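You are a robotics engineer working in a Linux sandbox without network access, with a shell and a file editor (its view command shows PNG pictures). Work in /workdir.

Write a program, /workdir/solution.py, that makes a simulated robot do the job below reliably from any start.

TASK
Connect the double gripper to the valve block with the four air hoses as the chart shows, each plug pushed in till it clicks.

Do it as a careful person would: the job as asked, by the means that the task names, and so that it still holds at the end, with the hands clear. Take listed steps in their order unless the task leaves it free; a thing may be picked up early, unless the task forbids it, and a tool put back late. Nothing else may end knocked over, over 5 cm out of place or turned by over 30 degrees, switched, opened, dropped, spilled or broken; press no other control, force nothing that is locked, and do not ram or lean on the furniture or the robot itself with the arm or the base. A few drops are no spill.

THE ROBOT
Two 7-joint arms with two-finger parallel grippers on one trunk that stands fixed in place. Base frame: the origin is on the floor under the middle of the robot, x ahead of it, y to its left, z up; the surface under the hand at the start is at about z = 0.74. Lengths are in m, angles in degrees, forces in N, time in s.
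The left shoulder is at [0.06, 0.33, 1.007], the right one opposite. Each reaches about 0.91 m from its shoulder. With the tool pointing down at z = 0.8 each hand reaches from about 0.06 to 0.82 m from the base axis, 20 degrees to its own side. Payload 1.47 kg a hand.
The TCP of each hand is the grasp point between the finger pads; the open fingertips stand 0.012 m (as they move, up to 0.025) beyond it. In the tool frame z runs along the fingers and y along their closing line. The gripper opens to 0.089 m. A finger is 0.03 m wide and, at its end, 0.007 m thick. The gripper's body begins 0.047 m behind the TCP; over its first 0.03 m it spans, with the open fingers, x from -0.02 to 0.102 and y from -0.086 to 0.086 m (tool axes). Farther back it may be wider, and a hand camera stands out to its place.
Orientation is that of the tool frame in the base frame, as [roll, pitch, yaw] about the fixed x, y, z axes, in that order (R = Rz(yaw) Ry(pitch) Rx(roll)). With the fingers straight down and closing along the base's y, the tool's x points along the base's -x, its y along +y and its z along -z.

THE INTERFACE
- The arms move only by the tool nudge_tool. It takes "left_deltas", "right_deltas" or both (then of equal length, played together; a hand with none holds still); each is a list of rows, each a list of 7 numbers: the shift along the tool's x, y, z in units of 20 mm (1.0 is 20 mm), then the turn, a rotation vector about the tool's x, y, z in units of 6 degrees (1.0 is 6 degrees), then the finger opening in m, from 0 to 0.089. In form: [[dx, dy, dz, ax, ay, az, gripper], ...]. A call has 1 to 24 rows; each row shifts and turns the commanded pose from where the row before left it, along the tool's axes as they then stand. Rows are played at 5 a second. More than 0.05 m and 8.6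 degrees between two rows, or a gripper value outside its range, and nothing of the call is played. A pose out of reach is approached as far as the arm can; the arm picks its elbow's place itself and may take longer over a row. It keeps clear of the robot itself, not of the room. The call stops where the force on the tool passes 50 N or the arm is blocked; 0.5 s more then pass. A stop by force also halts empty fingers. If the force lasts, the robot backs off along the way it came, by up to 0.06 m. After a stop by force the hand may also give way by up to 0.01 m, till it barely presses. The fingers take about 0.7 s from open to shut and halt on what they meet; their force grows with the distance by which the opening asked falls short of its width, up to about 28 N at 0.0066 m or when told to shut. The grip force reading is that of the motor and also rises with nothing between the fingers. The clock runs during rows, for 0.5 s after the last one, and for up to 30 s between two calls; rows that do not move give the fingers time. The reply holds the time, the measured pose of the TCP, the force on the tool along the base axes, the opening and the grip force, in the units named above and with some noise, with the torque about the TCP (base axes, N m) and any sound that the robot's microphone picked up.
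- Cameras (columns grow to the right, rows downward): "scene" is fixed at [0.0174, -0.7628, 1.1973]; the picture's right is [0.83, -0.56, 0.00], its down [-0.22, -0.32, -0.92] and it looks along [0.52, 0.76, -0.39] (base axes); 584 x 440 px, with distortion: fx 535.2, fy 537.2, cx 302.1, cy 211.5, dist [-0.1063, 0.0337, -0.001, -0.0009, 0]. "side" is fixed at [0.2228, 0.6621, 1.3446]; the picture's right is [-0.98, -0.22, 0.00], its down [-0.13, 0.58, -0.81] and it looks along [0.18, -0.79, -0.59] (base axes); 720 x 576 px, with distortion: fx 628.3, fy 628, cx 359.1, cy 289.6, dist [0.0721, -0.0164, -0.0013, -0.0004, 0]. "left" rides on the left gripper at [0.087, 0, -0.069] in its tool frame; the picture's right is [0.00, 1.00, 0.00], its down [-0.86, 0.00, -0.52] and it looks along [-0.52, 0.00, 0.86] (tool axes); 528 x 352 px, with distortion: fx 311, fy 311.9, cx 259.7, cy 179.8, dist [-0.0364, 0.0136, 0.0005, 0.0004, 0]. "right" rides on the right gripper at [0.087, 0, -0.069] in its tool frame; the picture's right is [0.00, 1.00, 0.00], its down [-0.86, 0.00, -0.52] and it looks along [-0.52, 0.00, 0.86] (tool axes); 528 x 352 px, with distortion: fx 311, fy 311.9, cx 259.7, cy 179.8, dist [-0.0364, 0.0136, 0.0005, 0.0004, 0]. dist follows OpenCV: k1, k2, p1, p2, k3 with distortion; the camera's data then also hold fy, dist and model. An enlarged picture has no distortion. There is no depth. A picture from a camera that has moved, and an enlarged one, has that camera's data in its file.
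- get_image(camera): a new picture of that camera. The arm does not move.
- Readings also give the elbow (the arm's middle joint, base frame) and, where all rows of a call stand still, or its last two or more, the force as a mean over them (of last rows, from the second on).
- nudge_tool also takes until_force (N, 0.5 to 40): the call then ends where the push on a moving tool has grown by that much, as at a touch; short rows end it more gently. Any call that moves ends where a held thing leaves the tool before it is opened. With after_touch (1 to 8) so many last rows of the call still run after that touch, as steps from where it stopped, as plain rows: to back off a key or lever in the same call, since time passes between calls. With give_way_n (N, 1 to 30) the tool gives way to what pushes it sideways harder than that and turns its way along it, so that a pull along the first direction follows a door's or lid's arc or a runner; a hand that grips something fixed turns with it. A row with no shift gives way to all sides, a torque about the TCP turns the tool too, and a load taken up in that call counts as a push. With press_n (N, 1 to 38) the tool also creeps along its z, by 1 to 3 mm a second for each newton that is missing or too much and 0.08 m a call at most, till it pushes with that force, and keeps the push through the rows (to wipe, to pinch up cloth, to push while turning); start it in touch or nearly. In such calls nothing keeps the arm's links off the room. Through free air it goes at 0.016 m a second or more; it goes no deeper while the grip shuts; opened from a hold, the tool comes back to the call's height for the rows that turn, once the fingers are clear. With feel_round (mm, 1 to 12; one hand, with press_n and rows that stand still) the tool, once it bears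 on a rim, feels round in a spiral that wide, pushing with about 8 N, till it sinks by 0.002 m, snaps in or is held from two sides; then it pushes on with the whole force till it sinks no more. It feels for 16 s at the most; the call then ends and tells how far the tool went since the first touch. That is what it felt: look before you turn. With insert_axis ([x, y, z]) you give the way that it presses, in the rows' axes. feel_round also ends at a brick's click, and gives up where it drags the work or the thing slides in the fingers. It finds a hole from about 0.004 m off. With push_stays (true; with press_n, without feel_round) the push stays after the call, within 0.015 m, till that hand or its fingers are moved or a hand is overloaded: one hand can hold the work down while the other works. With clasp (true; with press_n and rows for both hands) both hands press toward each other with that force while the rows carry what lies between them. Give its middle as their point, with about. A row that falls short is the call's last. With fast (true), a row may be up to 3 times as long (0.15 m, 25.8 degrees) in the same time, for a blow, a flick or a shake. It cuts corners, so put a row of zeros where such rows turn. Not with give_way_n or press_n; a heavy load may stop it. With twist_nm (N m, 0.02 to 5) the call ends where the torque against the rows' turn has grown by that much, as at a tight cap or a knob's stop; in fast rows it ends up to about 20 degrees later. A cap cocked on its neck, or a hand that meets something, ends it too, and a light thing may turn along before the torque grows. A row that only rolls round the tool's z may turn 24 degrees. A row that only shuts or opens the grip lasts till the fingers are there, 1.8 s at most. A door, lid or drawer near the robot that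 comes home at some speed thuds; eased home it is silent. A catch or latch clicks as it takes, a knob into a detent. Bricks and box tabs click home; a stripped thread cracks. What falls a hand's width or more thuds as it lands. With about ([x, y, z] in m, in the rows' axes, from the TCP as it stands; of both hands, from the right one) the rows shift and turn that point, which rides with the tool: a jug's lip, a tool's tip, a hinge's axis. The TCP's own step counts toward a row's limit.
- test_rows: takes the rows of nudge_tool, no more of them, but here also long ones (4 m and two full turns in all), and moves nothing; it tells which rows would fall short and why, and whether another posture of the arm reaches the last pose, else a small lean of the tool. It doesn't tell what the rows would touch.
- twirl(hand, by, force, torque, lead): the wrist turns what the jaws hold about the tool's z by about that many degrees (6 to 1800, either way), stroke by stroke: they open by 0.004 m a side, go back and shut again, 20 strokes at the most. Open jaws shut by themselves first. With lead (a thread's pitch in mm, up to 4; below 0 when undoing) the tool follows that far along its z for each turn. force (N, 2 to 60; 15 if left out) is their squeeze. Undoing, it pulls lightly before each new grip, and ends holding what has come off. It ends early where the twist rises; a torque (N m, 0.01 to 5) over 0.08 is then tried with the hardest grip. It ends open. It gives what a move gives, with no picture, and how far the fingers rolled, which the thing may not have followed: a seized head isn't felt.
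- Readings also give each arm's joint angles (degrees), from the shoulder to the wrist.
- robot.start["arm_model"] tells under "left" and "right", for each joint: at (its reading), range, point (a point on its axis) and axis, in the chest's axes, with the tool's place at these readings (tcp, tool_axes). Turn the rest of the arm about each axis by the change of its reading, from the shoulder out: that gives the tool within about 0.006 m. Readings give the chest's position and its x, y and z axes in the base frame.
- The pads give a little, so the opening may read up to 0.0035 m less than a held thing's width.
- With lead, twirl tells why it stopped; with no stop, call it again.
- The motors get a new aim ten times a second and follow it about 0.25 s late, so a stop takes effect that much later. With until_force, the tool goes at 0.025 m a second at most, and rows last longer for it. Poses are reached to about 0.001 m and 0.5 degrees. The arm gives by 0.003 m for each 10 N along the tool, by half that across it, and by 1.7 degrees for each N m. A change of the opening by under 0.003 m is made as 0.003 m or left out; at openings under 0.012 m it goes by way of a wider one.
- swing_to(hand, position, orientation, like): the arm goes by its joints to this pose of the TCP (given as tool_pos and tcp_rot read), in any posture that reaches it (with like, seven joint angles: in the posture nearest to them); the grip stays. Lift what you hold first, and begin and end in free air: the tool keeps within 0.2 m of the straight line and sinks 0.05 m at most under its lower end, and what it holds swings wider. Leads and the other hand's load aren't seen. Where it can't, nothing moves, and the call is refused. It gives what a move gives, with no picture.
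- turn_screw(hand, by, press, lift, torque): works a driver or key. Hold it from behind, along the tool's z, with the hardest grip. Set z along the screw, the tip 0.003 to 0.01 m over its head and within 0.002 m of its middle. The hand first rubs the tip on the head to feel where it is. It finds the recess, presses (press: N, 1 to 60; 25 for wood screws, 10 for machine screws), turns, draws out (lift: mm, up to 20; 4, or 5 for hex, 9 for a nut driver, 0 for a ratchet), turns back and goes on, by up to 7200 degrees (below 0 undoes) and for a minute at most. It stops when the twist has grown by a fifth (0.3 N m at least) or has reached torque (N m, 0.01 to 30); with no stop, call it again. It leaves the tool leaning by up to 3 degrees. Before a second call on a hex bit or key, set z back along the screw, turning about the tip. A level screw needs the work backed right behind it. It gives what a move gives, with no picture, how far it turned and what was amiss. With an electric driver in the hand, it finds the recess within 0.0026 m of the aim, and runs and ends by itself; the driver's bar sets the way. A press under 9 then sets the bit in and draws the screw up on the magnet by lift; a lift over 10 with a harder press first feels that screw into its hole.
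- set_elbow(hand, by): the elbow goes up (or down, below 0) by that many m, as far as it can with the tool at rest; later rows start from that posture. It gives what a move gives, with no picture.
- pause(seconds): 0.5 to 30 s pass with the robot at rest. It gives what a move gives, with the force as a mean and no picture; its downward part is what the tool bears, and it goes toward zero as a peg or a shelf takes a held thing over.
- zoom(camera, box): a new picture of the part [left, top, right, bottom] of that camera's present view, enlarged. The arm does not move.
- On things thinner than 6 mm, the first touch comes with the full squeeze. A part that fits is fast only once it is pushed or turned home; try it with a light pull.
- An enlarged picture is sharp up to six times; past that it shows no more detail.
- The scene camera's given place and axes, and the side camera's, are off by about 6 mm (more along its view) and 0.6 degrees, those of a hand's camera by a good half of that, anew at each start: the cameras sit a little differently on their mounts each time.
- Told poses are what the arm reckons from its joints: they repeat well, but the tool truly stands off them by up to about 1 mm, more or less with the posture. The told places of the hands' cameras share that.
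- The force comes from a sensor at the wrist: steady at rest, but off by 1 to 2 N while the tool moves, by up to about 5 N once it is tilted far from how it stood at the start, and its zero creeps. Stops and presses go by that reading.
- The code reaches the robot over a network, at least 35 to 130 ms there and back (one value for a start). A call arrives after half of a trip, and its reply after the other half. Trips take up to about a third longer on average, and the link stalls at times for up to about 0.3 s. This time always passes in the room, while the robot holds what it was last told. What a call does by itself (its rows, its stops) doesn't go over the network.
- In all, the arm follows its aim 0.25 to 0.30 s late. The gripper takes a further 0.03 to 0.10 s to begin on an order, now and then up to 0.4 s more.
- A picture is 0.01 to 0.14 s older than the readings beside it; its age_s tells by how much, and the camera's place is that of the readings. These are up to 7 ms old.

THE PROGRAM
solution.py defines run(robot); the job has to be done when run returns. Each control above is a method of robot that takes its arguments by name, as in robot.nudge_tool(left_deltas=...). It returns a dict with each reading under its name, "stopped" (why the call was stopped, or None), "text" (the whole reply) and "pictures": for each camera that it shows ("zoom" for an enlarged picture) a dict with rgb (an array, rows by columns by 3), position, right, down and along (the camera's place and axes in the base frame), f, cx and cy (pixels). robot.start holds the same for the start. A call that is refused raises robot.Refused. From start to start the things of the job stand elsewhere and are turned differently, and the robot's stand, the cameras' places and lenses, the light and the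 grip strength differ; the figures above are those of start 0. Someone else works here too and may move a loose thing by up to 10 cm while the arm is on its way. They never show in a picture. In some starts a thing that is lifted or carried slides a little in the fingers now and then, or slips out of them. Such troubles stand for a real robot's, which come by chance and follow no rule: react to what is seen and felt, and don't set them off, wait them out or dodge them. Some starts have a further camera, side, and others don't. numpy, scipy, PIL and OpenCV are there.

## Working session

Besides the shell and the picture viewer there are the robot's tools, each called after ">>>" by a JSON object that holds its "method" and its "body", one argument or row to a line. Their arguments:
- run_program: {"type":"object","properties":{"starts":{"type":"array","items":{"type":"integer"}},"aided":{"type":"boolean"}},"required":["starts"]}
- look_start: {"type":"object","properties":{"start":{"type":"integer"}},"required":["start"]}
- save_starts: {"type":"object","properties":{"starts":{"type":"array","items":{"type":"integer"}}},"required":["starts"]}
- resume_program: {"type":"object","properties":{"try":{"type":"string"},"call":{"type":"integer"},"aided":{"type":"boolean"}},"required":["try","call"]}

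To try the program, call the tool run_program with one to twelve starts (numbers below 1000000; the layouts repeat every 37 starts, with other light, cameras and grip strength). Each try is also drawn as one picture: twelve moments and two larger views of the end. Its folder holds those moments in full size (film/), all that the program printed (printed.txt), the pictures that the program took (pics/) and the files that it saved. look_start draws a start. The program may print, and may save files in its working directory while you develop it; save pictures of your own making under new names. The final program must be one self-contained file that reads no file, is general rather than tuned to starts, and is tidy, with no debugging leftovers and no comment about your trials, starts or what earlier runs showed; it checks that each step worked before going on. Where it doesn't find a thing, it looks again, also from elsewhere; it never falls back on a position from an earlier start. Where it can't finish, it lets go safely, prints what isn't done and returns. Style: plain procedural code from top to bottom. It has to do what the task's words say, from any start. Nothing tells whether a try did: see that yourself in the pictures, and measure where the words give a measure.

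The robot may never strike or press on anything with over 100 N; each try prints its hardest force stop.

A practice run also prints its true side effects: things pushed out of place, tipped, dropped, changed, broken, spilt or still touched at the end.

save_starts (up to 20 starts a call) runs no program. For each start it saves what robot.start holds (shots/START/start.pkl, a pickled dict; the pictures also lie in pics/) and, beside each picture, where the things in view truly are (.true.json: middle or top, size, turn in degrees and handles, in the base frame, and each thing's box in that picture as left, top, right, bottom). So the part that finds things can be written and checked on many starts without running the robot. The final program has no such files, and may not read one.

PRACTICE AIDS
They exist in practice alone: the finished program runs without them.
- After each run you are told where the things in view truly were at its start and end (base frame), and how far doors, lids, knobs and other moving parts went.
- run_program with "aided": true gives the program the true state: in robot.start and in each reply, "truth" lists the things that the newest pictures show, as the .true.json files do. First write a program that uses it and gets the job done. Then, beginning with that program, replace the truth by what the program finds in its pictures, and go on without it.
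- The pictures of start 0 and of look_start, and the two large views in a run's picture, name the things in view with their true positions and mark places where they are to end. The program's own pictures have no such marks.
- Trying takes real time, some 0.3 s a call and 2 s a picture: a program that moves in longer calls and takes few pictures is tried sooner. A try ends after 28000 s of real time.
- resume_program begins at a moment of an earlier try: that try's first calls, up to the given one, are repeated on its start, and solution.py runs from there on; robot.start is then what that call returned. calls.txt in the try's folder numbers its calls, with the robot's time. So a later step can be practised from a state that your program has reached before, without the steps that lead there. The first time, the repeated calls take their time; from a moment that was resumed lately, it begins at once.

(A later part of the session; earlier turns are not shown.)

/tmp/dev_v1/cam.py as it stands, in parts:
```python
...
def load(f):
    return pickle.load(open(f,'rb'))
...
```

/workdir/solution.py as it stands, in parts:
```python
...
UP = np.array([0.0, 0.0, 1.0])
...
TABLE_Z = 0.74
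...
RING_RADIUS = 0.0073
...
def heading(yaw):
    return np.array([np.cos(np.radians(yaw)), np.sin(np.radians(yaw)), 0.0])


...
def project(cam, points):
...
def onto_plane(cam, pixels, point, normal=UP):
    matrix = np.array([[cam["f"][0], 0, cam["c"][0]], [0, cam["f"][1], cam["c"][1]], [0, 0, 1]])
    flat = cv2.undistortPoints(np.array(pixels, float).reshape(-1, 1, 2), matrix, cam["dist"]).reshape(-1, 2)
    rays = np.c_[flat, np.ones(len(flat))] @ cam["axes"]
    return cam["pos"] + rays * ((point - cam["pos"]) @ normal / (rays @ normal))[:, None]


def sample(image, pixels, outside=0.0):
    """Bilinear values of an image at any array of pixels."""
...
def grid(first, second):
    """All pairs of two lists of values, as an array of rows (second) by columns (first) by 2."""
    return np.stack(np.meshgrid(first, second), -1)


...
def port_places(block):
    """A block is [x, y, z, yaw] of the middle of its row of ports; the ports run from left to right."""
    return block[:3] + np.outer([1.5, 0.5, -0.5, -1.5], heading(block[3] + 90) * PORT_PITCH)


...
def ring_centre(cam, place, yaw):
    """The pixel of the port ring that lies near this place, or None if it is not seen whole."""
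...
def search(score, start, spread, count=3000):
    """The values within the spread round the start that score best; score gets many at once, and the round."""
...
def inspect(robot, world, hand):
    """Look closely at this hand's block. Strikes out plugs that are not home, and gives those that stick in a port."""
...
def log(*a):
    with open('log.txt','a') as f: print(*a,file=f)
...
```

```bash
cd /workdir; python3 dev/sum.py 020; cut -c1-260 runs/020_start23335/log.txt | head -170
```

```text
020_start20001  bluR:l15,held(2,-5,2),OK greR:OK blaR:OK redL:OK greL:sh,held(-0,-5,1),OK redR:OK bluL:OK blaL:OK | 357.6 All four hoses are connected.
020_start21112  greL:sh,OK greR:OK bluR:OK blaL:OK redL:OK bluL:OK blaR:OK redR:OK | 364.1 All four hoses are connected.
020_start22223  greR:OK bluR:OK redL:OK blaL:OK greL:sh,OK bluL:OK blaR:sh, redR:b3,lay redR:OK blaR:OK | 441.6 All four hoses are connected.
020_start23335  bluL:l-8,OK bluR:l8,b-6,lay greR:sh,held(1,-6,2),OK greL:l-8,OK bluR:l22,held(1,-8,1),OK blaL:held(5,-3,1),OK bluL(port):held(4,-7,1),OK bluL(port):OK bluL(port):OK bluL(port):OK bluL(port):OK bluL(port):OK bluL(port):OK bluL(port):OK bluL(port):OK bluL(port):OK bluL(port):held(7,-6,2),OK bluL(port):OK bluL(port):OK bluL(port):OK bluL(port):OK bluL(port):OK bluL(port):OK bluL(port):OK bluL(port):OK bluL(port):OK bluL(port):OK bluL(port):OK bluL(port):held(5,-6,1),OK bluL(port):OK bluL(port):OK bluL(port):held(5,-7,1),OK bluL(port):OK bluL(port):OK bluL(port):held(6,-6,1),OK bluL(port):OK bluL(port):OK bluL(port):OK bluL(port):OK bluL(port):OK bluL(port):nosnap,OK bluL(port):OK bluL(port):held(5,-5,3),OK bluL(port):nosnap,OK bluL(port):OK | 1507.6 se at the left block, the black hose at the left block, the black hose at the right block.
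020_start24446  greR:l15,OK bluR:OK greL:OK blaL:OK bluL:OK redL:OK redR:OK blaR:OK | 361.3 All four hoses are connected.
020_start25559  bluR:l15,held(1,-8,0),OK greL:OK greR:OK redL:OK blaR:OK blaL:OK redR:OK bluL:OK | 361.8 All four hoses are connected.
020_start26670  blaR:l15,OK greR:l8,OK greL:OK bluR:OK redL:l15,OK redR:l-15,OK bluL:OK blaL:OK | 350.3 All four hoses are connected.
020_start27781  greR:OK redL:l8,OK redR:l-8,OK bluR:OK greL:OK blaL:sh,OK bluL:OK blaR:OK | 395.9 All four hoses are connected.
020_start28892  greR:l15,held(4,-6,1),OK bluL:sh,OK redL:OK bluR:OK greL:OK blaR:sh,held(2,-5,2),OK redR:OK blaL:!move None {'left': array([ 0.0005,  0.0,!move None {'left': array([ 0.0005,  0.0,grip26, blaL:!move None {'left': array([ 0.0006, -0. ,!move None {'left': array([ 0.0001, -0.0,grip26, blaL:!move None {'left': array([0.0003, 0.000,grip26, blaR(pull)(port):grip0, blaL:OK | 549.5 All four hoses are connected.
020_start30004  bluR:l22,held(0,-7,1),OK greL:l-8,OK blaR:OK redL:OK greR:OK bluL:OK redR:OK blaL:OK | 379.7 All four hoses are connected.
020_start31115  greR:l15,held(3,-5,2),OK redL:sh,held(0,-5,0),OK bluR:OK bluL:l8,OK greL:OK blaL:OK blaR:unseen,l-8,OK redR:OK | 361.1 All four hoses are connected.
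020_start32227  bluL:OK blaR:held(6,-3,4),OK greR:OK greL:OK bluR:OK redR:OK blaL:OK redL:OK | 380.5 All four hoses are connected.
block left [0.5402 0.0085 0.7862 0.1512] [ 0.4286  0.2749 -5.0123  2.3632 -1.7677 -0.1319] 15 4
block right [ 0.5389 -0.2102  0.7844  0.3272] [ 0.0341  2.102  -1.4158  4.2341 -3.5453 -1.4257] 15 4
chart {'blue': {'left': 0, 'right': 2}, 'red': {'left': 1, 'right': 0}, 'green': {'left': 2, 'right': 3}, 'black': {'left': 3, 'right': 1}}
plugs [('blue', 'l', 56, 208, 106, 0.79, 0.9), ('blue', 'r', -6, -284, -81, 0.85, 1.4), ('red', 'l', 256, 170, 93, 0.94, 0.0), ('red', 'r', 205, -328, -81, 0.97, 0.0), ('green', 'l', -26, 368, 72, 0.56, 0.1), ('green', 'r', 99, -115, -104, 0.72, 0.0), ('black'
== take 43.2 blue left False None
hover [1.0] [  0.4833   0.1084   0.7476 105.9858   0.    ] 0.58 {'hand': 'left', 'behind': 0.011, 'tilt': 0.0, 'lean': -8.0, 'jaw': 0.021, 'floor': 0.0005, 'cost': 0.8177}
near [  0.4836   0.1085   0.7478 105.9115  -0.1635] 0.55
down [ 0.0002 -0.0011  0.0002 -0.2989 -0.3028  0.2001] [0.2, 0.2, 0.1] None
grip 0.0156 28.2
carry True None 0.0156 [0.0, 0.2, 0.0] [] [ -35.   42.   77.  116.  -48.   62. -116.]
held [ 3.1465 -1.7146 -2.1866  0.4687  0.9711] 0.6
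gap 7.5 tilt 2.5 [-36.6289  -1.5446  21.2135]
lined [-17.3266  -0.2378  -0.7618  -0.4561   0.2711  -0.0999] [-0.1, 0.2, -0.2] 0.0156
pushed [ 2.8734  0.0622 -0.1618 -0.2056 -5.1294  1.1988] ['snap'] [-0.3, -0.6, -1.0] [' [0.0118, -0.0004, 0.0014]'] it sank and bears again, or is held from two 
inspect blue left by colour 0 short 1.3 match 0.46 shown 1.00 True
plugs [('blue', 'r', 5, -241, -64, 0.96, 2.9), ('red', 'l', 256, 170, 96, 0.94, 0.0), ('red', 'r', 205, -328, -84, 0.97, 0.0), ('green', 'l', -26, 368, 71, 0.58, 0.1), ('green', 'r', 99, -115, -101, 0.71, 0.0), ('black', 'l', 174, 144, 90, 0.91, 0.0), ('black'
== take 88.8 blue right False None
hover [1.0] [  0.5329  -0.342    0.7476 -68.6357   0.    ] 0.58 {'hand': 'right', 'behind': -0.006, 'tilt': 0.0, 'lean': 8.0, 'jaw': 0.021, 'floor': 0.0005, 'cost': 2.7444}
near [  0.5326  -0.3415   0.747  -67.8523   0.514 ] 0.59
down [-0.     -0.0003 -0.0002 -0.0314  0.     -0.1   ] [-0.4, 0.4, 0.5] None
grip 0.0156 27.7
lay [   0.4322   -0.3302    0.767  -103.9279    0.        0.    ]
carry True None 0.0156 [0.2, 0.2, 0.3] ['snap'] [-103.   33.  104.  144.  -41.   53.  -46.]
!move stopped in row 7 (right hand): the force on the tool changed by as much as was asked; the commanded pose now lies on the row's line, as far along as the tool got {'right': array([0.0001, 0.0008, 0.0012, 0.1279, 0.1   , 0.    ])} []
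inspect blue left by colour 0 short 0.7 match 0.44 shown 0.99 True
plugs [('blue', 'r', 107, -225, -102, 0.96, 0.0), ('red', 'r', 206, -328, -83, 0.98, 0.0), ('green', 'l', -26, 367, 75, 0.6, 0.0), ('green', 'r', 99, -116, -103, 0.53, 0.0), ('black', 'l', 173, 145, 91, 0.98, 0.0), ('black', 'r', 144, -356, -84, 0.95, 0.0)]
== take 142.9 green right False None
hover [0.75] [   0.4394   -0.2168    0.7476 -104.5105    0.    ] 0.48 {'hand': 'right', 'behind': 0.011, 'tilt': 0.0, 'lean': 0.0, 'jaw': 0.026, 'floor': 0.0062, 'cost': 0.4565}
near [   0.4396   -0.2155    0.7487 -104.2498   -0.2037] 0.54
down [ 0.0008 -0.0002  0.0006 -0.065  -0.      0.4   ] [0.2, 0.0, 0.4] None
grip 0.0152 28.1
carry True None 0.0152 [0.0, 2.5, 0.0] ['snap'] [ -75.   58.   94.  130.  -62.   72. -129.]
held [ 0.667  -0.3892 -6.4595  0.0734  1.9879] 0.54
gap 5.6 tilt 1.5 [-34.1408  -0.343   25.0814]
lined [-17.2367   0.2056   0.4556  -0.2216   0.0879   0.1999] [0.0, 0.2, 0.3] 0.0152
pushed [ 3.0633  0.3056  0.9556 -0.2049 -4.7122 -0.3994] ['snap'] [-1.7, 0.1, -0.4] [': [0.0116, 0.0001, 0.0017]']  it sank and bears again, or is held from two
inspect green right by colour 0 short -0.0 match 0.47 shown 0.95 True
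plugs [('blue', 'r', 24, -203, 15, 0.92, 3.7), ('red', 'l', 256, 170, 96, 0.94, 0.0), ('red', 'r', 205, -327, -83, 0.97, 0.0), ('green', 'l', 30, 242, 68, 0.62, 0.9), ('black', 'l', 174, 144, 93, 0.92, 0.0), ('black', 'r', 144, -355, -86, 0.93, 0.0)]
== take 185.4 green left False None
hover [1.0] [ 0.5095  0.1412  0.7476 69.1356  0.    ] 0.51 {'hand': 'left', 'behind': 0.011, 'tilt': 0.0, 'lean': -8.0, 'jaw': 0.021, 'floor': 0.0005, 'cost': 0.7444}
near [ 0.5092  0.1408  0.7484 69.1468 -0.4178] 0.56
down [ 0.0002  0.0002  0.0004 -0.0737 -0.101  -0.1   ] [-0.2, 0.2, 0.1] None
grip 0.016 28.2
carry True None 0.016 [-0.1, 0.3, 0.2] ['snap'] [ -16.   43.   66.  105.  -44.   63. -112.]
held [ 2.0112 -1.7375 -2.2632  0.4081  1.3522] 0.6
gap 6.8 tilt 2.1 [-35.5032  -1.5909  21.1225]
lined [-17.2969  -0.3876  -0.1622   0.2363   0.2522  -0.2997] [-0.4, 0.4, -0.2] 0.016
pushed [ 3.9031 -0.5876  0.4378 -0.0023 -7.2501  1.6933] ['snap'] [-1.1, 0.0, -0.2] [' [0.0132, -0.0004, 0.0016]'] it sank and bears again, or is held from two 
inspect blue left by colour 0 short 1.3 match 0.42 shown 1.00 True
inspect green left by colour 0 short 1.3 match 0.48 shown 1.00 True
plugs [('blue', 'r', 24, -202, 15, 0.94, 3.7), ('red', 'l', 256, 170, 93, 0.95, 0.0), ('red', 'r', 205, -328, -84, 0.97, 0.0), ('black', 'l', 173, 144, 90, 0.91, 0.0), ('black', 'r', 144, -356, -88, 0.92, 0.0)]
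== take 232.0 blue right False None
hover [1.0] [ 0.5128 -0.304   0.7476 11.8775  0.    ] 0.57 {'hand': 'right', 'behind': 0.011, 'tilt': 0.0, 'lean': 22.0, 'jaw': 0.021, 'floor': 0.0005, 'cost': 3.6611}
near [ 0.5138 -0.3022  0.7446 12.1975  1.7656] 0.53
down [ 0.0002  0.001   0.0007 -0.2143 -0.432   0.1994] [0.0, 0.2, 0.3] None
grip 0.014 27.5
carry True None 0.014 [0.8, 0.1, 0.3] ['snap'] [ -67.   67.   96.  128.  -68.   81. -120.]
held [ 1.4655 -0.4542 -7.7197  0.4993  1.1722] 0.55
gap 6.5 tilt 2.3 [-34.9567  -0.2684  26.6594]
lined [-17.3888  -0.5122   0.3098   0.0728   0.1722   0.    ] [0.2, 0.5, 0.2] 0.014
pushed [  6.8112   0.8878   4.0098  -0.3664 -10.0295  -1.1892] ['snap'] [-0.6, 0.1, 0.5] [': [0.0158, 0.0008, 0.0042]']  it sank and bears again, or is held from two
inspect blue right by colour 0 short 0.2 match 0.46 shown 0.97 True
inspect green right by colour 0 short 0.2 match 0.47 shown 0.96 True
plugs [('red', 'l', 256, 170, 95, 0.95, 0.0), ('red', 'r', 205, -328, -86, 0.97, 0.0), ('black', 'l', 174, 144, 92, 0.9, 0.0), ('black', 'r', 144, -355, -86, 0.92, 0.0)]
== take 276.1 black left False None
hover [0.82] [ 0.3653  0.0441  0.7476 93.3998  0.    ] 0.59 {'hand': 'left', 'behind': 0.011, 'tilt': 0.0, 'lean': 0.0, 'jaw': 0.026, 'floor': 0.002, 'cost': 0.0}
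near [ 0.3652  0.0453  0.7455 93.5297 -0.0583] 0.56
down [ 0.0007 -0.0007 -0.0005  0.1287 -0.      0.    ] [-0.2, 0.2, 0.1] None
grip 0.0152 28.0
carry True None 0.0152 [0.0, 0.5, 0.1] ['snap'] [-108.  -31.  145.  101.   21.   55. -151.]
held [ 4.6939 -1.8732 -2.7107  0.7464  1.4043] 0.63
gap 7.8 tilt 2.1 [-38.1801  -1.6009  21.5539]
lined [-18.1295  -0.2907   0.2716   0.0448   0.2043  -0.0999] [-0.3, 0.3, 0.1] 0.0152
pushed [ 2.7705  0.4093 -3.2284 -0.1383 -7.0965  0.9962] ['snap'] [-0.8, -0.3, -0.9] [' [0.0171, 0.0021, -0.0026]'] it sank and bears again, or is held from two 
inspect blue left by colour 0 short 4.0 match 0.42 shown 1.00 True
inspect green left by colour 2 short 4.2 match 0.48 shown 1.00 True
inspect black left by colour 3 short 4.2 match 0.40 shown 0.76 True
== take 317.2 blue left False True
near [0.5257 0.0685 0.7892 1.114  6.0227] 0.46
down [ 0.0005  0.0007 -0.0002 -0.013   0.3     0.2   ] [-0.3, 0.2, 0.3] None
grip 0.0152 28.1
carry True None 0.0152 [-0.5, 0.2, 0.0] ['snap', 'pop'] [-106.  -18.  136.  119.   18.   48. -161.]
held [ 3.8675 -1.5357 -7.2236  0.2267  1.0181] 0.57
gap 8.9 tilt 2.5 [-37.3458  -1.4721  26.2279]
lined [-16.9094  -0.4628   0.1287  -0.3637  -0.0818  -0.2997] [-0.4, 0.1, -0.3] 0.0152
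pushed [ 4.9906  0.7372 -1.4713 -0.1251 -9.9819 -0.1983] ['snap'] [-1.9, 0.4, 0.2] [': [0.0192, 0.0013, -0.001]'] it sank and bears again, or is held from two 
inspect blue left by colour 0 short 3.6 match 0.43 shown 1.00 True
inspect green left by colour 2 short 4.0 match 0.48 shown 1.00 False
inspect black left by colour 1 short 3.7 match 0.38 shown 0.77 False
== take 348.6 blue left False True
near [ 0.5274  0.0686  0.7848 -0.361  -1.4518] 0.53
down [ 0.0001 -0.0004  0.0004 -0.339  -0.      0.1   ] [-0.3, 0.4, 0.3] None
grip 0.0152 27.5
carry True None 0.0152 [-0.5, 0.3, 0.1] ['snap', 'pop'] [-105.  -19.  135.  119.   18.   49. -161.]
held [ 2.4623 -1.827  -2.6948  0.5471  1.5716] 0.66
gap 7.3 tilt 1.9 [-35.9432  -1.636   21.4692]
lined [-16.7102   0.1685  -0.6327   0.1488  -0.3284   0.    ] [-0.2, 0.1, 0.1] 0.0152
pushed [ 2.1898 -0.0315 -1.4327  0.031  -7.1297  1.2946] ['snap'] [0.2, 0.2, -1.0] ['uch: [0.0151, 0.0, 0.0008]'] it sank and bears again, or is held from two 
inspect blue left by colour 0 short 3.8 match 0.44 shown 1.00 True
inspect green left by colour 2 short 4.1 match 0.49 shown 1.00 False
inspect black left by colour 1 short 4.2 match 0.41 shown 0.77 False
== take 375.5 blue left False True
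near [ 0.5283  0.0687  0.7836 -0.2211 -0.3703] 0.55
down [-0.0006 -0.     -0.      0.1213  0.1     0.1   ] [-0.2, 0.2, 0.3] None
grip 0.0152 28.0
carry True None 0.0152 [-0.2, 0.2, 0.1] ['snap', 'pop'] [-104.  -19.  134.  119.   18.   48. -161.]
held [ 3.3579 -1.6908 -1.7566  0.2674  1.2023] 0.64
gap 7.0 tilt 2.3 [-36.8467  -1.5953  20.6873]
lined [-17.1092   0.6118   0.4214  -0.0512  -0.0977  -0.    ] [-0.6, 0.4, 0.2] 0.0152
pushed [ 1.8908  0.6118 -2.9786 -0.2561 -5.0977  0.0999] ['snap'] [-0.6, -0.1, -0.8] [' [0.0158, 0.0011, -0.0025]'] it sank and bears again, or is held from two 
inspect blue left by colour 0 short 3.9 match 0.45 shown 1.00 True
inspect green left by colour 2 short 4.1 match 0.50 shown 1.00 False
inspect black left by colour 1 short 4.3 match 0.43 shown 0.77 False
== take 405.5 blue left False True
near [ 0.5284  0.0687  0.7839 -0.1705  0.3758] 0.54
down [-0.     -0.0003  0.0002 -0.13    0.3    -0.1   ] [-0.4, 0.2, 0.2] None
grip 0.0152 27.6
carry True None 0.0152 [-0.6, 0.2, 0.1] ['snap', 'pop'] [-103.  -20.  132.  119.   19.   49. -162.]
held [ 2.8141 -1.8278 -2.9121  0.3507  1.4359] 0.66
gap 7.7 tilt 2.1 [-36.3085  -1.695   21.7433]
lined [-17.1873   0.0106  -0.1066  -0.0431   0.2359   0.1998] [-0.4, 0.5, -0.1] 0.0152
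pushed [ 4.3127  0.4106 -1.9066 -0.0914 -9.7642  0.2973] ['snap'] [-2.1, 0.5, 0.6] [' [0.0181, 0.0005, -0.0014]'] it sank and bears again, or is held from two 
inspect blue left by colour 0 short 3.4 match 0.44 shown 1.00 True
inspect green left by colour 2 short 3.8 match 0.49 shown 1.00 False
inspect black left by colour 1 short 3.4 match 0.40 shown 0.76 False
== take 436.6 blue left False True
near [ 0.5287  0.0688  0.7836 -0.173   0.3928] 0.54
down [-0.0003 -0.0008 -0.0004 -0.227  -0.     -0.1   ] [-0.2, 0.3, 0.2] None
grip 0.0152 28.1
carry True None 0.0152 [-0.7, 0.3, 0.0] ['snap', 'pop'] [-102.  -20.  132.  120.   19.   48. -162.]
held [ 1.8356 -1.7327 -0.7839  0.0525  0.8422] 0.65
gap 6.2 tilt 2.7 [-35.324   -1.7225  19.8502]
lined [-16.4488  -0.6192   0.424    0.1532  -0.1578   0.0999] [-0.1, 0.0, 0.2] 0.0152
pushed [ 1.3512  0.3808 -2.176  -0.1756 -5.4579  0.4994] ['snap'] [-1.4, 0.4, -0.1] [': [0.0159, 0.001, -0.0014]'] it sank and bears again, or is held from two 
inspect blue left by colour 0 short 3.8 match 0.45 shown 1.00 True
inspect green left by colour 2 short 4.0 match 0.49 shown 1.00 False
inspect black left by colour 1 short 4.1 match 0.39 shown 0.77 False
== take 466.4 blue left False True
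near [0.5288 0.0689 0.7835 0.1593 0.6463] 0.55
down [ 0.0002  0.0008 -0.     -0.3593  0.      0.    ] [-0.3, 0.3, 0.3] None
grip 0.0152 27.8
carry True None 0.0152 [0.0, 0.3, -0.3] ['snap', 'pop'] [-102.  -21.  131.  119.   20.   50. -163.]
held [ 2.1    -1.4516 -2.7172  0.4212  1.6318] 0.66
gap 7.0 tilt 1.9 [-35.576   -1.2863  21.4875]
lined [-17.4988  -0.4828   0.0986  -0.1512   0.0318   0.    ] [-0.2, -0.1, -0.1] 0.0152
pushed [ 1.9012  0.9172 -3.3014 -0.1302 -4.8683 -0.3995] ['snap'] [-1.9, 0.8, 0.0] [': [0.0157, 0.0018, -0.002]'] it sank and bears again, or is held from two 
inspect blue left by colour 0 short 3.6 match 0.46 shown 1.00 True
inspect green left by colour 2 short 4.0 match 0.49 shown 1.00 False
inspect black left by colour 1 short 3.7 match 0.38 shown 0.75 False
== take 496.5 blue left False True
near [ 0.5291  0.0691  0.7832 -0.0337  0.3611] 0.56
down [-0.     -0.0005 -0.0001  0.1334  0.2    -0.1   ] [-0.2, 0.1, 0.1] None
grip 0.0152 28.1
carry True None 0.0152 [-0.2, 0.1, 0.1] ['snap', 'pop'] [-101.  -20.  130.  119.   21.   49. -163.]
held [ 2.0662 -1.5681 -1.6494  0.2846  1.0942] 0.66
gap 6.8 tilt 2.4 [-35.5507  -1.4651  20.6259]
lined [-17.2709  -0.1613   0.0995   0.1488   0.0942   0.    ] [-0.3, 0.1, 0.0] 0.0152
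pushed [ 1.4291  0.6387 -3.0005  0.3443 -3.7058  0.1999] ['snap'] [-0.5, 0.8, -1.3] [' [0.0152, 0.0002, -0.0023]'] it sank and bears again, or is held from two 
inspect blue left by colour 0 short 3.9 match 0.45 shown 1.00 True
inspect green left by colour 2 short 4.1 match 0.50 shown 1.00 False
inspect black left by colour 1 short 4.0 match 0.39 shown 0.75 False
== take 526.9 blue left False True
near [ 0.5286  0.0687  0.7836 -0.0013  0.6015] 0.55
down [-0.0003 -0.001  -0.0001 -0.2991  0.1    -0.2   ] [-0.2, 0.4, 0.0] None
grip 0.0152 27.7
carry True None 0.0152 [0.0, 0.4, -0.2] ['snap', 'pop'] [-101.  -21.  130.  119.   21.   49. -163.]
held [ 1.8801 -1.6682 -0.5755  0.1115  4.3653] 0.66
gap 4.0 tilt -0.9 [-35.3041  -1.6357  18.2568]
lined [-17.3312  -0.1355  -0.073    0.2446   0.0653   0.3   ] [0.1, 0.1, 0.1] 0.0152
pushed [ 0.9688  0.1645 -2.673  -0.0453 -5.1354  0.8951] ['snap'] [-1.0, 0.5, -0.5] [' [0.0158, 0.0011, -0.0018]'] it sank and bears again, or is held from two 
```

View /workdir/runs/020_start23335/film.png

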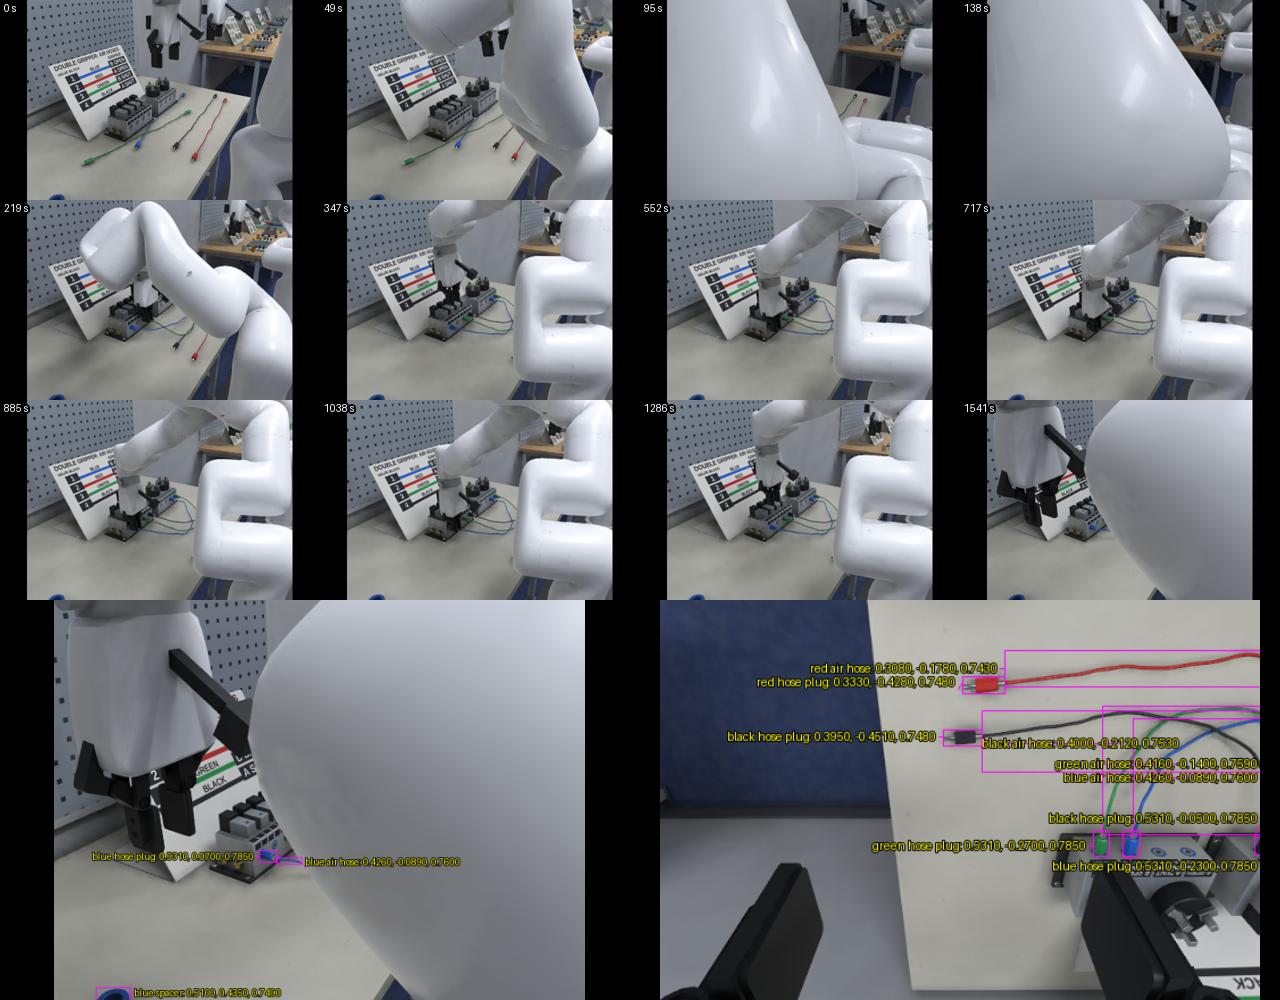

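```bash
cd /workdir; ls runs/020_start23335/*inspect* | head -12; cat > dev/t10.py <<'E'
import sys,pickle,glob;sys.path.insert(0,'/workdir')
from solution import *
ims=[]
for f in sys.argv[1:]:
    d=pickle.load(open(f,'rb'));cam=d['cam'];im=cam['rgb'][...,::-1].copy();h=d['hand'];b=d['blocks'][h]
    print(f,im.shape,np.round(d['reading'][h+'_joint angles']))
    for p in port_places(b):
        a=np.radians(np.arange(0,360,20));pts=p+RING_RADIUS*(np.outer(np.cos(a),heading(b[3]+90))+np.outer(np.sin(a),UP))
        for u in project(cam,pts): cv2.circle(im,tuple(int(round(x)) for x in u),1,(0,255,255),-1)
    for z in(0.009,0.076):
        for u in project(cam,np.r_[b[:2],TABLE_Z+z]+np.outer(np.linspace(-.084,.084,30),heading(b[3]+90))): cv2.circle(im,tuple(int(round(x)) for x in u),1,(255,0,255),-1)
    ims.append(cv2.resize(im,(792,528)))
while len(ims)%2: ims.append(ims[0]*0)
cv2.imwrite('/workdir/v.png',np.vstack([np.hstack(ims[i:i+2]) for i in range(0,len(ims),2)]))
E
python3 dev/t10.py $(ls runs/020_start23335/*inspect* | sed -n '1p;5p;7p') $(ls runs/020_start24446/*inspect* | tail -1); grep -n -A60 "== take.*black left" runs/020_start28892/log.txt | cut -c1-330 | head -70
```

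```text
runs/020_start23335/006_inspect.pkl
runs/020_start23335/011_inspect.pkl
runs/020_start23335/012_inspect.pkl
runs/020_start23335/018_inspect.pkl
runs/020_start23335/024_inspect.pkl
runs/020_start23335/030_inspect.pkl
runs/020_start23335/036_inspect.pkl
runs/020_start23335/039_inspect.pkl
runs/020_start23335/042_inspect.pkl
runs/020_start23335/045_inspect.pkl
runs/020_start23335/048_inspect.pkl
runs/020_start23335/051_inspect.pkl
runs/020_start23335/006_inspect.pkl (354, 528, 3) [ -18.   46.   70.   98.  -45.   70. -117.]
runs/020_start23335/024_inspect.pkl (354, 528, 3) [ -17.   43.   67.   98.  -42.   68. -119.]
runs/020_start23335/036_inspect.pkl (354, 528, 3) [-112.  -28.  141.  100.   20.   59. -159.]
runs/020_start24446/049_inspect.pkl (354, 528, 3) [ -24.   64.   87.   97.  -64.   84. -109.]
98:== take 358.6 black left False None
99-hover [0.74] [  0.2645   0.2278   0.7476 102.505    0.    ] 0.54 {'hand': 'left', 'behind': 0.011, 'tilt': 0.0, 'lean': 0.0, 'jaw': 0.026, 'floor': 0.002, 'cost': 0.0}
100-near [  0.2644   0.2275   0.7488 101.5734   0.4447] 0.61
101-!move None {'left': array([ 0.0005,  0.0001,  0.0137,  0.7853, -0.    , -0.2   ])} ["left hand out of reach, approached as far as the arm can: row 1 (row 1: the arm would meet the robot's body; short by 0.006 m and 0.0 degrees)"]
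102-!move None {'left': array([ 0.0005,  0.0001,  0.0317,  0.7853, -0.    , -0.2   ])} ["left hand out of reach, approached as far as the arm can: row 1 (row 1: the arm would meet the robot's body; short by 0.004 m and 0.0 degrees)"]
103-down [ 0.0005  0.0001  0.0317  0.7853 -0.     -0.2   ] [-0.1, 0.4, 0.3] None
104-grip 0.0256 0.1
105-inspect blue left by colour 0 short 0.9 match 0.44 shown 1.00 True
106-inspect red left by colour 0 short 1.0 match 0.49 shown 1.00 True
107-inspect green left by colour 0 short 1.1 match 0.48 shown 0.99 True
108-inspect blue right by colour 0 short 0.3 match 0.47 shown 0.97 True
109-inspect red right by colour 0 short 0.3 match 0.49 shown 0.98 True
110-inspect green right by colour 0 short 0.5 match 0.42 shown 0.97 True
111-inspect black right by colour 0 short 0.3 match 0.46 shown 0.62 True
112-plugs []
113-inspect blue left by colour 0 short -0.1 match 0.45 shown 0.95 True
114-inspect red left by colour 0 short 0.1 match 0.50 shown 0.96 True
115-inspect green left by colour 0 short 0.1 match 0.48 shown 0.96 True
116-inspect blue right by colour 0 short 0.1 match 0.47 shown 0.97 True
117-inspect red right by colour 0 short 0.2 match 0.50 shown 0.97 True
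118-inspect green right by colour 0 short 0.4 match 0.41 shown 0.97 True
119-inspect black right by colour 0 short 0.3 match 0.46 shown 0.55 True
120-plugs [('black', 'l', 274, 277, 101, 0.73, 0.0)]
121:== take 415.3 black left False None
122-hover [0.78] [  0.2643   0.2278   0.7476 102.7667   0.    ] 0.55 {'hand': 'left', 'behind': 0.011, 'tilt': 0.0, 'lean': 0.0, 'jaw': 0.026, 'floor': 0.002, 'cost': 0.0}
123-near [  0.2643   0.2285   0.7478 101.4224   0.9999] 0.59
124-!move None {'left': array([ 0.0006, -0.    ,  0.0132,  1.4482, -0.2   , -0.1   ])} ["left hand out of reach, approached as far as the arm can: row 1 (row 1: the arm would meet the robot's body; short by 0.006 m and 1.0 degrees)"]
125-!move None {'left': array([ 0.0001, -0.0002,  0.0229,  0.8478, -0.1   ,  0.    ])} ["left hand out of reach, approached as far as the arm can: row 3 (row 3: the arm would meet the robot's body; short by 0.004 m and 0.0 degrees)"]
126-down [ 0.0001 -0.0002  0.0229  0.8478 -0.1     0.    ] [0.2, 0.2, 0.5] None
127-grip 0.0256 0.1
128-inspect blue left by colour 0 short 1.0 match 0.46 shown 1.00 True
129-inspect red left by colour 0 short 1.2 match 0.49 shown 1.00 True
130-inspect green left by colour 0 short 1.2 match 0.46 shown 1.00 True
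131-inspect blue right by colour 0 short 0.1 match 0.48 shown 0.96 True
132-inspect red right by colour 0 short 0.1 match 0.49 shown 0.97 True
133-inspect green right by colour 0 short 0.4 match 0.42 shown 0.96 True
134-inspect black right by colour 1 short 0.1 match 0.47 shown 0.62 True
135-plugs [('black', 'l', 276, 278, 101, 0.96, 0.7)]
136:== take 451.2 black left False None
137-hover [0.79] [  0.264    0.2277   0.7476 102.9444   0.    ] 0.55 {'hand': 'left', 'behind': 0.011, 'tilt': 0.0, 'lean': 0.0, 'jaw': 0.026, 'floor': 0.002, 'cost': 0.0}
138-near [  0.2643   0.2285   0.7478 101.4588   1.2995] 0.61
139-!move None {'left': array([0.0003, 0.0001, 0.0179, 0.0611, 0.4   , 0.2   ])} ["left hand out of reach, approached as far as the arm can: row 1 (row 1: the arm would meet the robot's body; short by 0.003 m and 0.0 degrees)"]
140-down [0.0003 0.0001 0.0179 0.0611 0.4    0.2   ] [0.3, 0.1, 0.2] None
141-grip 0.0265 0.2
142-inspect blue left by colour 0 short 0.8 match 0.46 shown 0.99 True
143-inspect red left by colour 0 short 0.9 match 0.51 shown 0.99 True
144-inspect green left by colour 0 short 0.9 match 0.47 shown 0.98 True
145-inspect blue right by colour 0 short 0.3 match 0.48 shown 0.97 True
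146-inspect red right by colour 0 short 0.6 match 0.50 shown 0.98 True
147-inspect green right by colour 0 short 0.4 match 0.42 shown 0.97 True
148-inspect black right by colour 0 short 0.3 match 0.49 shown 0.55 True
149-plugs [('black', 'l', 275, 278, 102, 0.83, 0.7)]
150-== take 488.4 black right True True
151-near [ 0.5313 -0.1434  0.7938 -6.6741 12.8648] 0.45
152-down [-0.0007  0.0003  0.0001 -0.027  -0.3     0.2   ] [-1.0, 0.1, -0.8] None
153-grip 0.0 23.1
154-inspect blue left by colour 0 short 0.2 match 0.44 shown 0.96 True
155-inspect red left by colour 0 short 0.3 match 0.50 shown 0.97 True
156-inspect green left by colour 0 short 0.5 match 0.47 shown 0.96 True
157-inspect blue right by colour 0 short -0.0 match 0.48 shown 0.97 True
158-inspect red right by colour 0 short 0.2 match 0.52 shown 0.96 True
159-inspect green right by colour 0 short 0.2 match 0.41 shown 0.96 True
160-inspect black right by colour 0 short 1.1 match 0.47 shown 0.55 True
161-plugs []
162-inspect blue left by colour 0 short -0.1 match 0.44 shown 0.96 True
163-inspect red left by colour 0 short 0.0 match 0.49 shown 0.96 True
164-inspect green left by colour 0 short -0.0 match 0.48 shown 0.96 True
165-inspect blue right by colour 0 short 0.1 match 0.48 shown 0.97 True
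166-inspect red right by colour 0 short 0.2 match 0.51 shown 0.97 True
167-inspect green right by colour 0 short 0.2 match 0.41 shown 0.97 True
```

View /workdir/v.png

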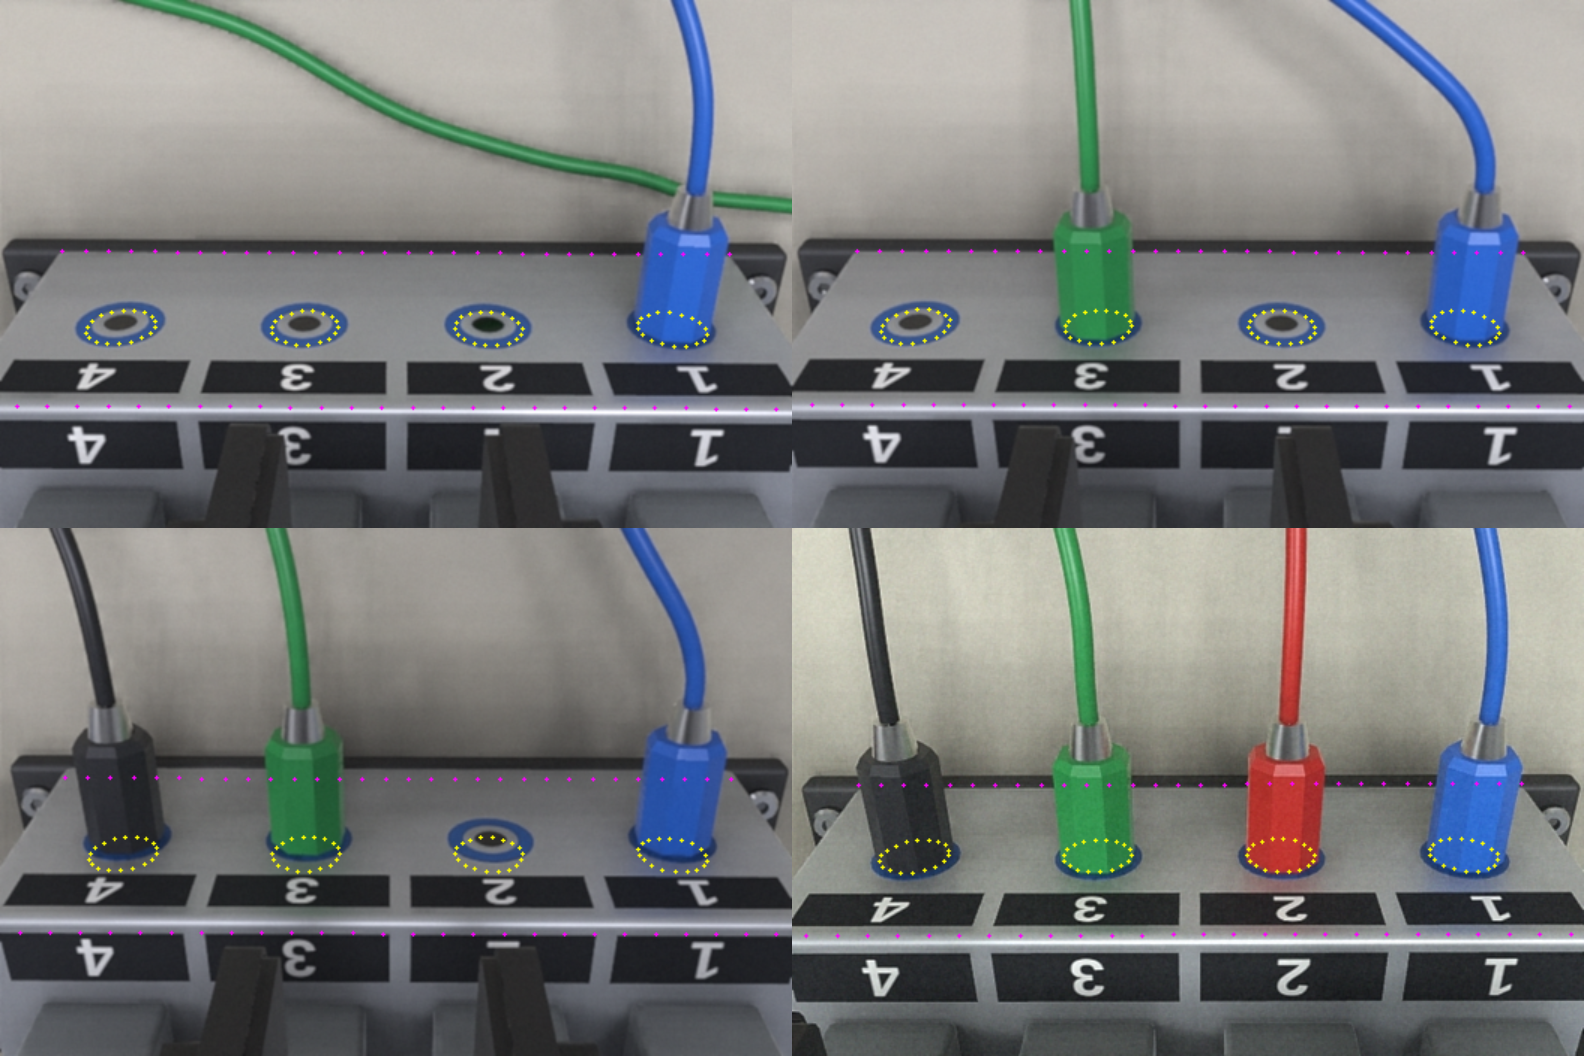

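```bash
cd /workdir; cat > dev/t11.py <<'E'
import sys,pickle,glob,re;sys.path.insert(0,'/workdir')
from solution import *
# label band profile
prof={'left':[],'right':[]}
zs=np.arange(0.008,0.036,0.0005)
for f in sorted(glob.glob('runs/020_start2[014567]*/*inspect.pkl')):
    d=pickle.load(open(f,'rb'));cam=d['cam'];h=d['hand'];b=d['blocks'][h]
    flat=grid(np.r_[np.linspace(-0.017,-0.012,4),np.linspace(0.012,0.017,4)],zs)
    g=np.mean([sample(cam['rgb'].mean(-1),project(cam,p+flat[...,:1]*heading(b[3]+90)+flat[...,1:]*UP)).mean(1) for p in port_places(b)],0)
    prof[h].append(g/g[:6].mean())
for h in prof: print(h,len(prof[h]));print(np.c_[zs*1000,np.median(prof[h],0)].round(2).T)
E
python3 dev/t11.py
cat > dev/t12.py <<'E'
import sys,pickle,glob,re;sys.path.insert(0,'/workdir')
from solution import *
for run in sorted(glob.glob('runs/020_start2[013]*'))+sorted(glob.glob('runs/019_start1*')):
    L=open(run+'/log.txt').read().splitlines();fs=sorted(glob.glob(run+'/*held.pkl'));k=-1;out=[]
    for l in L:
        if l.startswith('== take'): col,side=l.split()[3:5]
        if l.startswith('held'):
            k+=1;d=pickle.load(open(fs[k],'rb'));cam=d['cam'];cam['rgb']=cam['rgb'].astype(np.float32);b=d['blocks'][side]
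            p=port_places(b)[d['plan'][col][side]];px=ring_centre(cam,p,b[3])
            c=None if px is None else (onto_plane(cam,px,p,heading(b[3]))[0]-p)*1000
            if k==0: cv2.imwrite('v.png',cam['rgb'][...,::-1]);print(project(cam,p),cam['rgb'].shape)
        if l.startswith('pushed'):
            v=[float(x) for x in re.search(r'\[(.*?)\]',l).group(1).split()]
            if k<14: print(run[-6:],col,side,None if c is None else c[1:].round(1),np.round(v[1:3],1),round(v[4],1),'snap' in l)
E
python3 dev/t12.py
```

```text
left 27
[[ 8.    8.5   9.    9.5  10.   10.5  11.   11.5  12.   12.5  13.   13.5  14.   14.5  15.   15.5  16.   16.5  17.   17.5  18.   18.5  19.   19.5  20.   20.5  21.   21.5  22.   22.5  23.   23.5  24.   24.5  25.   25.5  26.   26.5  27.   27.5  28.
  28.5  29.   29.5  30.   30.5  31.   31.5  32.   32.5  33.   33.5  34.   34.5  35.   35.5 ]
 [ 1.    1.    1.    1.    1.    1.    1.01  1.01  1.    1.01  1.01  1.01  1.02  1.03  0.88  0.49  0.29  0.27  0.28  0.28  0.28  0.28  0.28  0.28  0.28  0.28  0.28  0.28  0.28  0.27  0.28  0.28  0.28  0.28  0.27  0.26  0.25  0.27  0.51  0.83  0.88
   0.88  0.9   0.93  0.95  1.    1.05  1.14  1.36  1.44  1.42  1.15  0.93  0.83  0.79  0.76]]
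right 27
[[ 8.    8.5   9.    9.5  10.   10.5  11.   11.5  12.   12.5  13.   13.5  14.   14.5  15.   15.5  16.   16.5  17.   17.5  18.   18.5  19.   19.5  20.   20.5  21.   21.5  22.   22.5  23.   23.5  24.   24.5  25.   25.5  26.   26.5  27.   27.5  28.
  28.5  29.   29.5  30.   30.5  31.   31.5  32.   32.5  33.   33.5  34.   34.5  35.   35.5 ]
 [ 1.    1.    1.    1.    1.    1.    1.    1.    1.    1.    1.    1.    1.01  0.99  0.76  0.42  0.26  0.27  0.27  0.29  0.4   0.58  0.61  0.6   0.61  0.64  0.68  0.66  0.64  0.67  0.78  0.74  0.52  0.31  0.26  0.25  0.25  0.27  0.62  0.85  0.85
   0.85  0.86  0.9   0.94  0.98  1.03  1.13  1.31  1.3   1.22  0.98  0.85  0.79  0.77  0.7 ]]
[263.892  320.4057] (354, 528, 3)
t20001 blue right [-0.3 -0.3] [ 0.4 -0.4] -9.5 True
t20001 green right None [0.1 0.9] -4.5 True
t20001 black right [-0.1 -0.3] [0.2 1. ] -4.6 True
t20001 red left [ 0.1 -0.3] [-0.2  1. ] -4.5 True
t20001 green left [-0.2 -0.2] [-0.5  0.8] -5.0 True
t20001 red right [-0.2 -0.3] [0.1 0.9] -4.5 True
t20001 blue left [ 0.1 -0.6] [-0.1  1.1] -4.1 True
t20001 black left [-0.1 -0.4] [-0.3  1.4] -5.0 True
[262.5792 326.2781] (354, 528, 3)
t21112 green left None [0.1 1.2] -5.5 True
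t21112 green right [ 0.1 -1. ] [-0.3  0.4] -4.6 True
t21112 blue right [ 0.4 -0.7] [0.4 1.4] -7.1 True
t21112 black left [nan nan] [0.3 0.2] -4.0 True
t21112 red left None [0.4 1.2] -4.8 True
t21112 blue left None [ 0.1 -0.5] -3.7 True
t21112 black right None [0.4 1.6] -5.3 True
t21112 red right [ 0.2 -0.5] [0.7 1.5] -4.7 True
[266.1837 324.0998] (354, 528, 3)
t23335 blue left [-0.2 -1.1] [ 0.1 -0.2] -5.1 True
t23335 green right None [0.3 1. ] -4.7 True
t23335 green left [-0.1 -1.1] [-0.6  0.4] -7.3 True
t23335 blue right [ 0.  -0.3] [0.9 4. ] -10.0 True
t23335 black left [ 0.2 -4.4] [ 0.4 -3.2] -7.1 True
t23335 blue left [ 0.2 -4.1] [ 0.7 -1.5] -10.0 True
t23335 blue left [ 0.4 -4.2] [-0.  -1.4] -7.1 True
t23335 blue left [ 0.3 -4.2] [ 0.6 -3. ] -5.1 True
t23335 blue left [-0.1 -4.1] [ 0.4 -1.9] -9.8 True
t23335 blue left [ 0.3 -4.1] [ 0.4 -2.2] -5.5 True
t23335 blue left [ 0.3 -4.3] [ 0.9 -3.3] -4.9 True
t23335 blue left [ 0.4 -4.3] [ 0.6 -3. ] -3.7 True
t23335 blue left [ 0.4 -4.1] [ 0.2 -2.7] -5.1 True
t23335 blue left [ 0.5 -4.2] [ 0.7 -2.5] -5.0 True
[258.562  321.0976] (354, 528, 3)
rt1032 green left None [-0.7  0.5] -4.3 True
rt1032 blue right [ 0.4 -0.3] [0.6 3.6] -9.5 True
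rt1032 red left [-0.5 -0.5] [-0.4  0.9] -5.2 True
rt1032 red right None [ 0.1 -1.4] -6.5 True
rt1032 black left [-0.4 -0. ] [-0.7  2.4] -5.5 True
rt1032 green right [ 0.3 -0.3] [0.3 0.3] -4.4 True
rt1032 black right None [0.3 0.4] -3.3 True
rt1032 blue left None [-0.1  0.8] -4.5 True
[253.1367 316.725 ] (354, 528, 3)
rt1038 black left [0.1 0.2] [-0.2  1.4] -5.0 True
rt1038 blue left [-0.4  0.5] [-0.5  1.6] -5.6 True
rt1038 green left None [-0.4  1. ] -4.8 True
rt1038 red left [ 0.2 -0.3] [-0.2  1. ] -7.2 True
rt1038 red right None [0.4 1.1] -5.0 True
rt1038 black right None [-0.2  2.4] -4.4 True
rt1038 blue right [ 0.2 -0.5] [4.1 5.6] -2.5 False
rt1038 blue right [ 0.  -0.2] [0.2 1.3] -5.4 True
rt1038 green right None [0.1 0.9] -4.0 True
[258.3926 338.917 ] (354, 528, 3)
t11008 green left [nan nan] [-0.3 -0.5] -5.7 True
t11008 blue right [-0.  -0.3] [0.3 0.9] -4.7 True
t11008 black right [-0.3 -0.5] [ 0.2 -0. ] -4.0 True
t11008 red right [ 0.  -0.3] [ 0.5 -0. ] -3.8 True
t11008 blue left None [-0.1  0.9] -4.3 True
t11008 green right [-0.  -0.4] [0.5 0.1] -4.9 True
t11008 black left [nan nan] [-0.1  1. ] -5.1 True
t11008 red left [nan nan] [0.2 0.4] -4.1 True
[267.3319 319.178 ] (354, 528, 3)
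t12119 red right None [0.8 0.8] -4.9 True
t12119 blue right [ 0.2 -0.4] [0.6 0.7] -6.5 True
t12119 green left [nan nan] [-0.6  1.8] -4.7 True
t12119 black right [ 0.2 -0. ] [0.3 1.2] -4.3 True
t12119 green right [ 0.2 -0.1] [0.3 2.4] -6.8 True
t12119 blue left [nan nan] [0.1 0.4] -3.7 True
t12119 red left [nan nan] [-0.2  2.3] -4.7 True
t12119 black left None [0.  2.2] -3.6 True[ WARN:0@0.342] global loadsave.cpp:1063 imwrite_ Unsupported depth image for selected encoder is fallbacked to CV_8U.
/workdir/solution.py:198: RuntimeWarning: invalid value encountered in divide
  centre = centre + 2 * (radii @ weight / weight.sum(0)) @ spokes / len(spokes)
```

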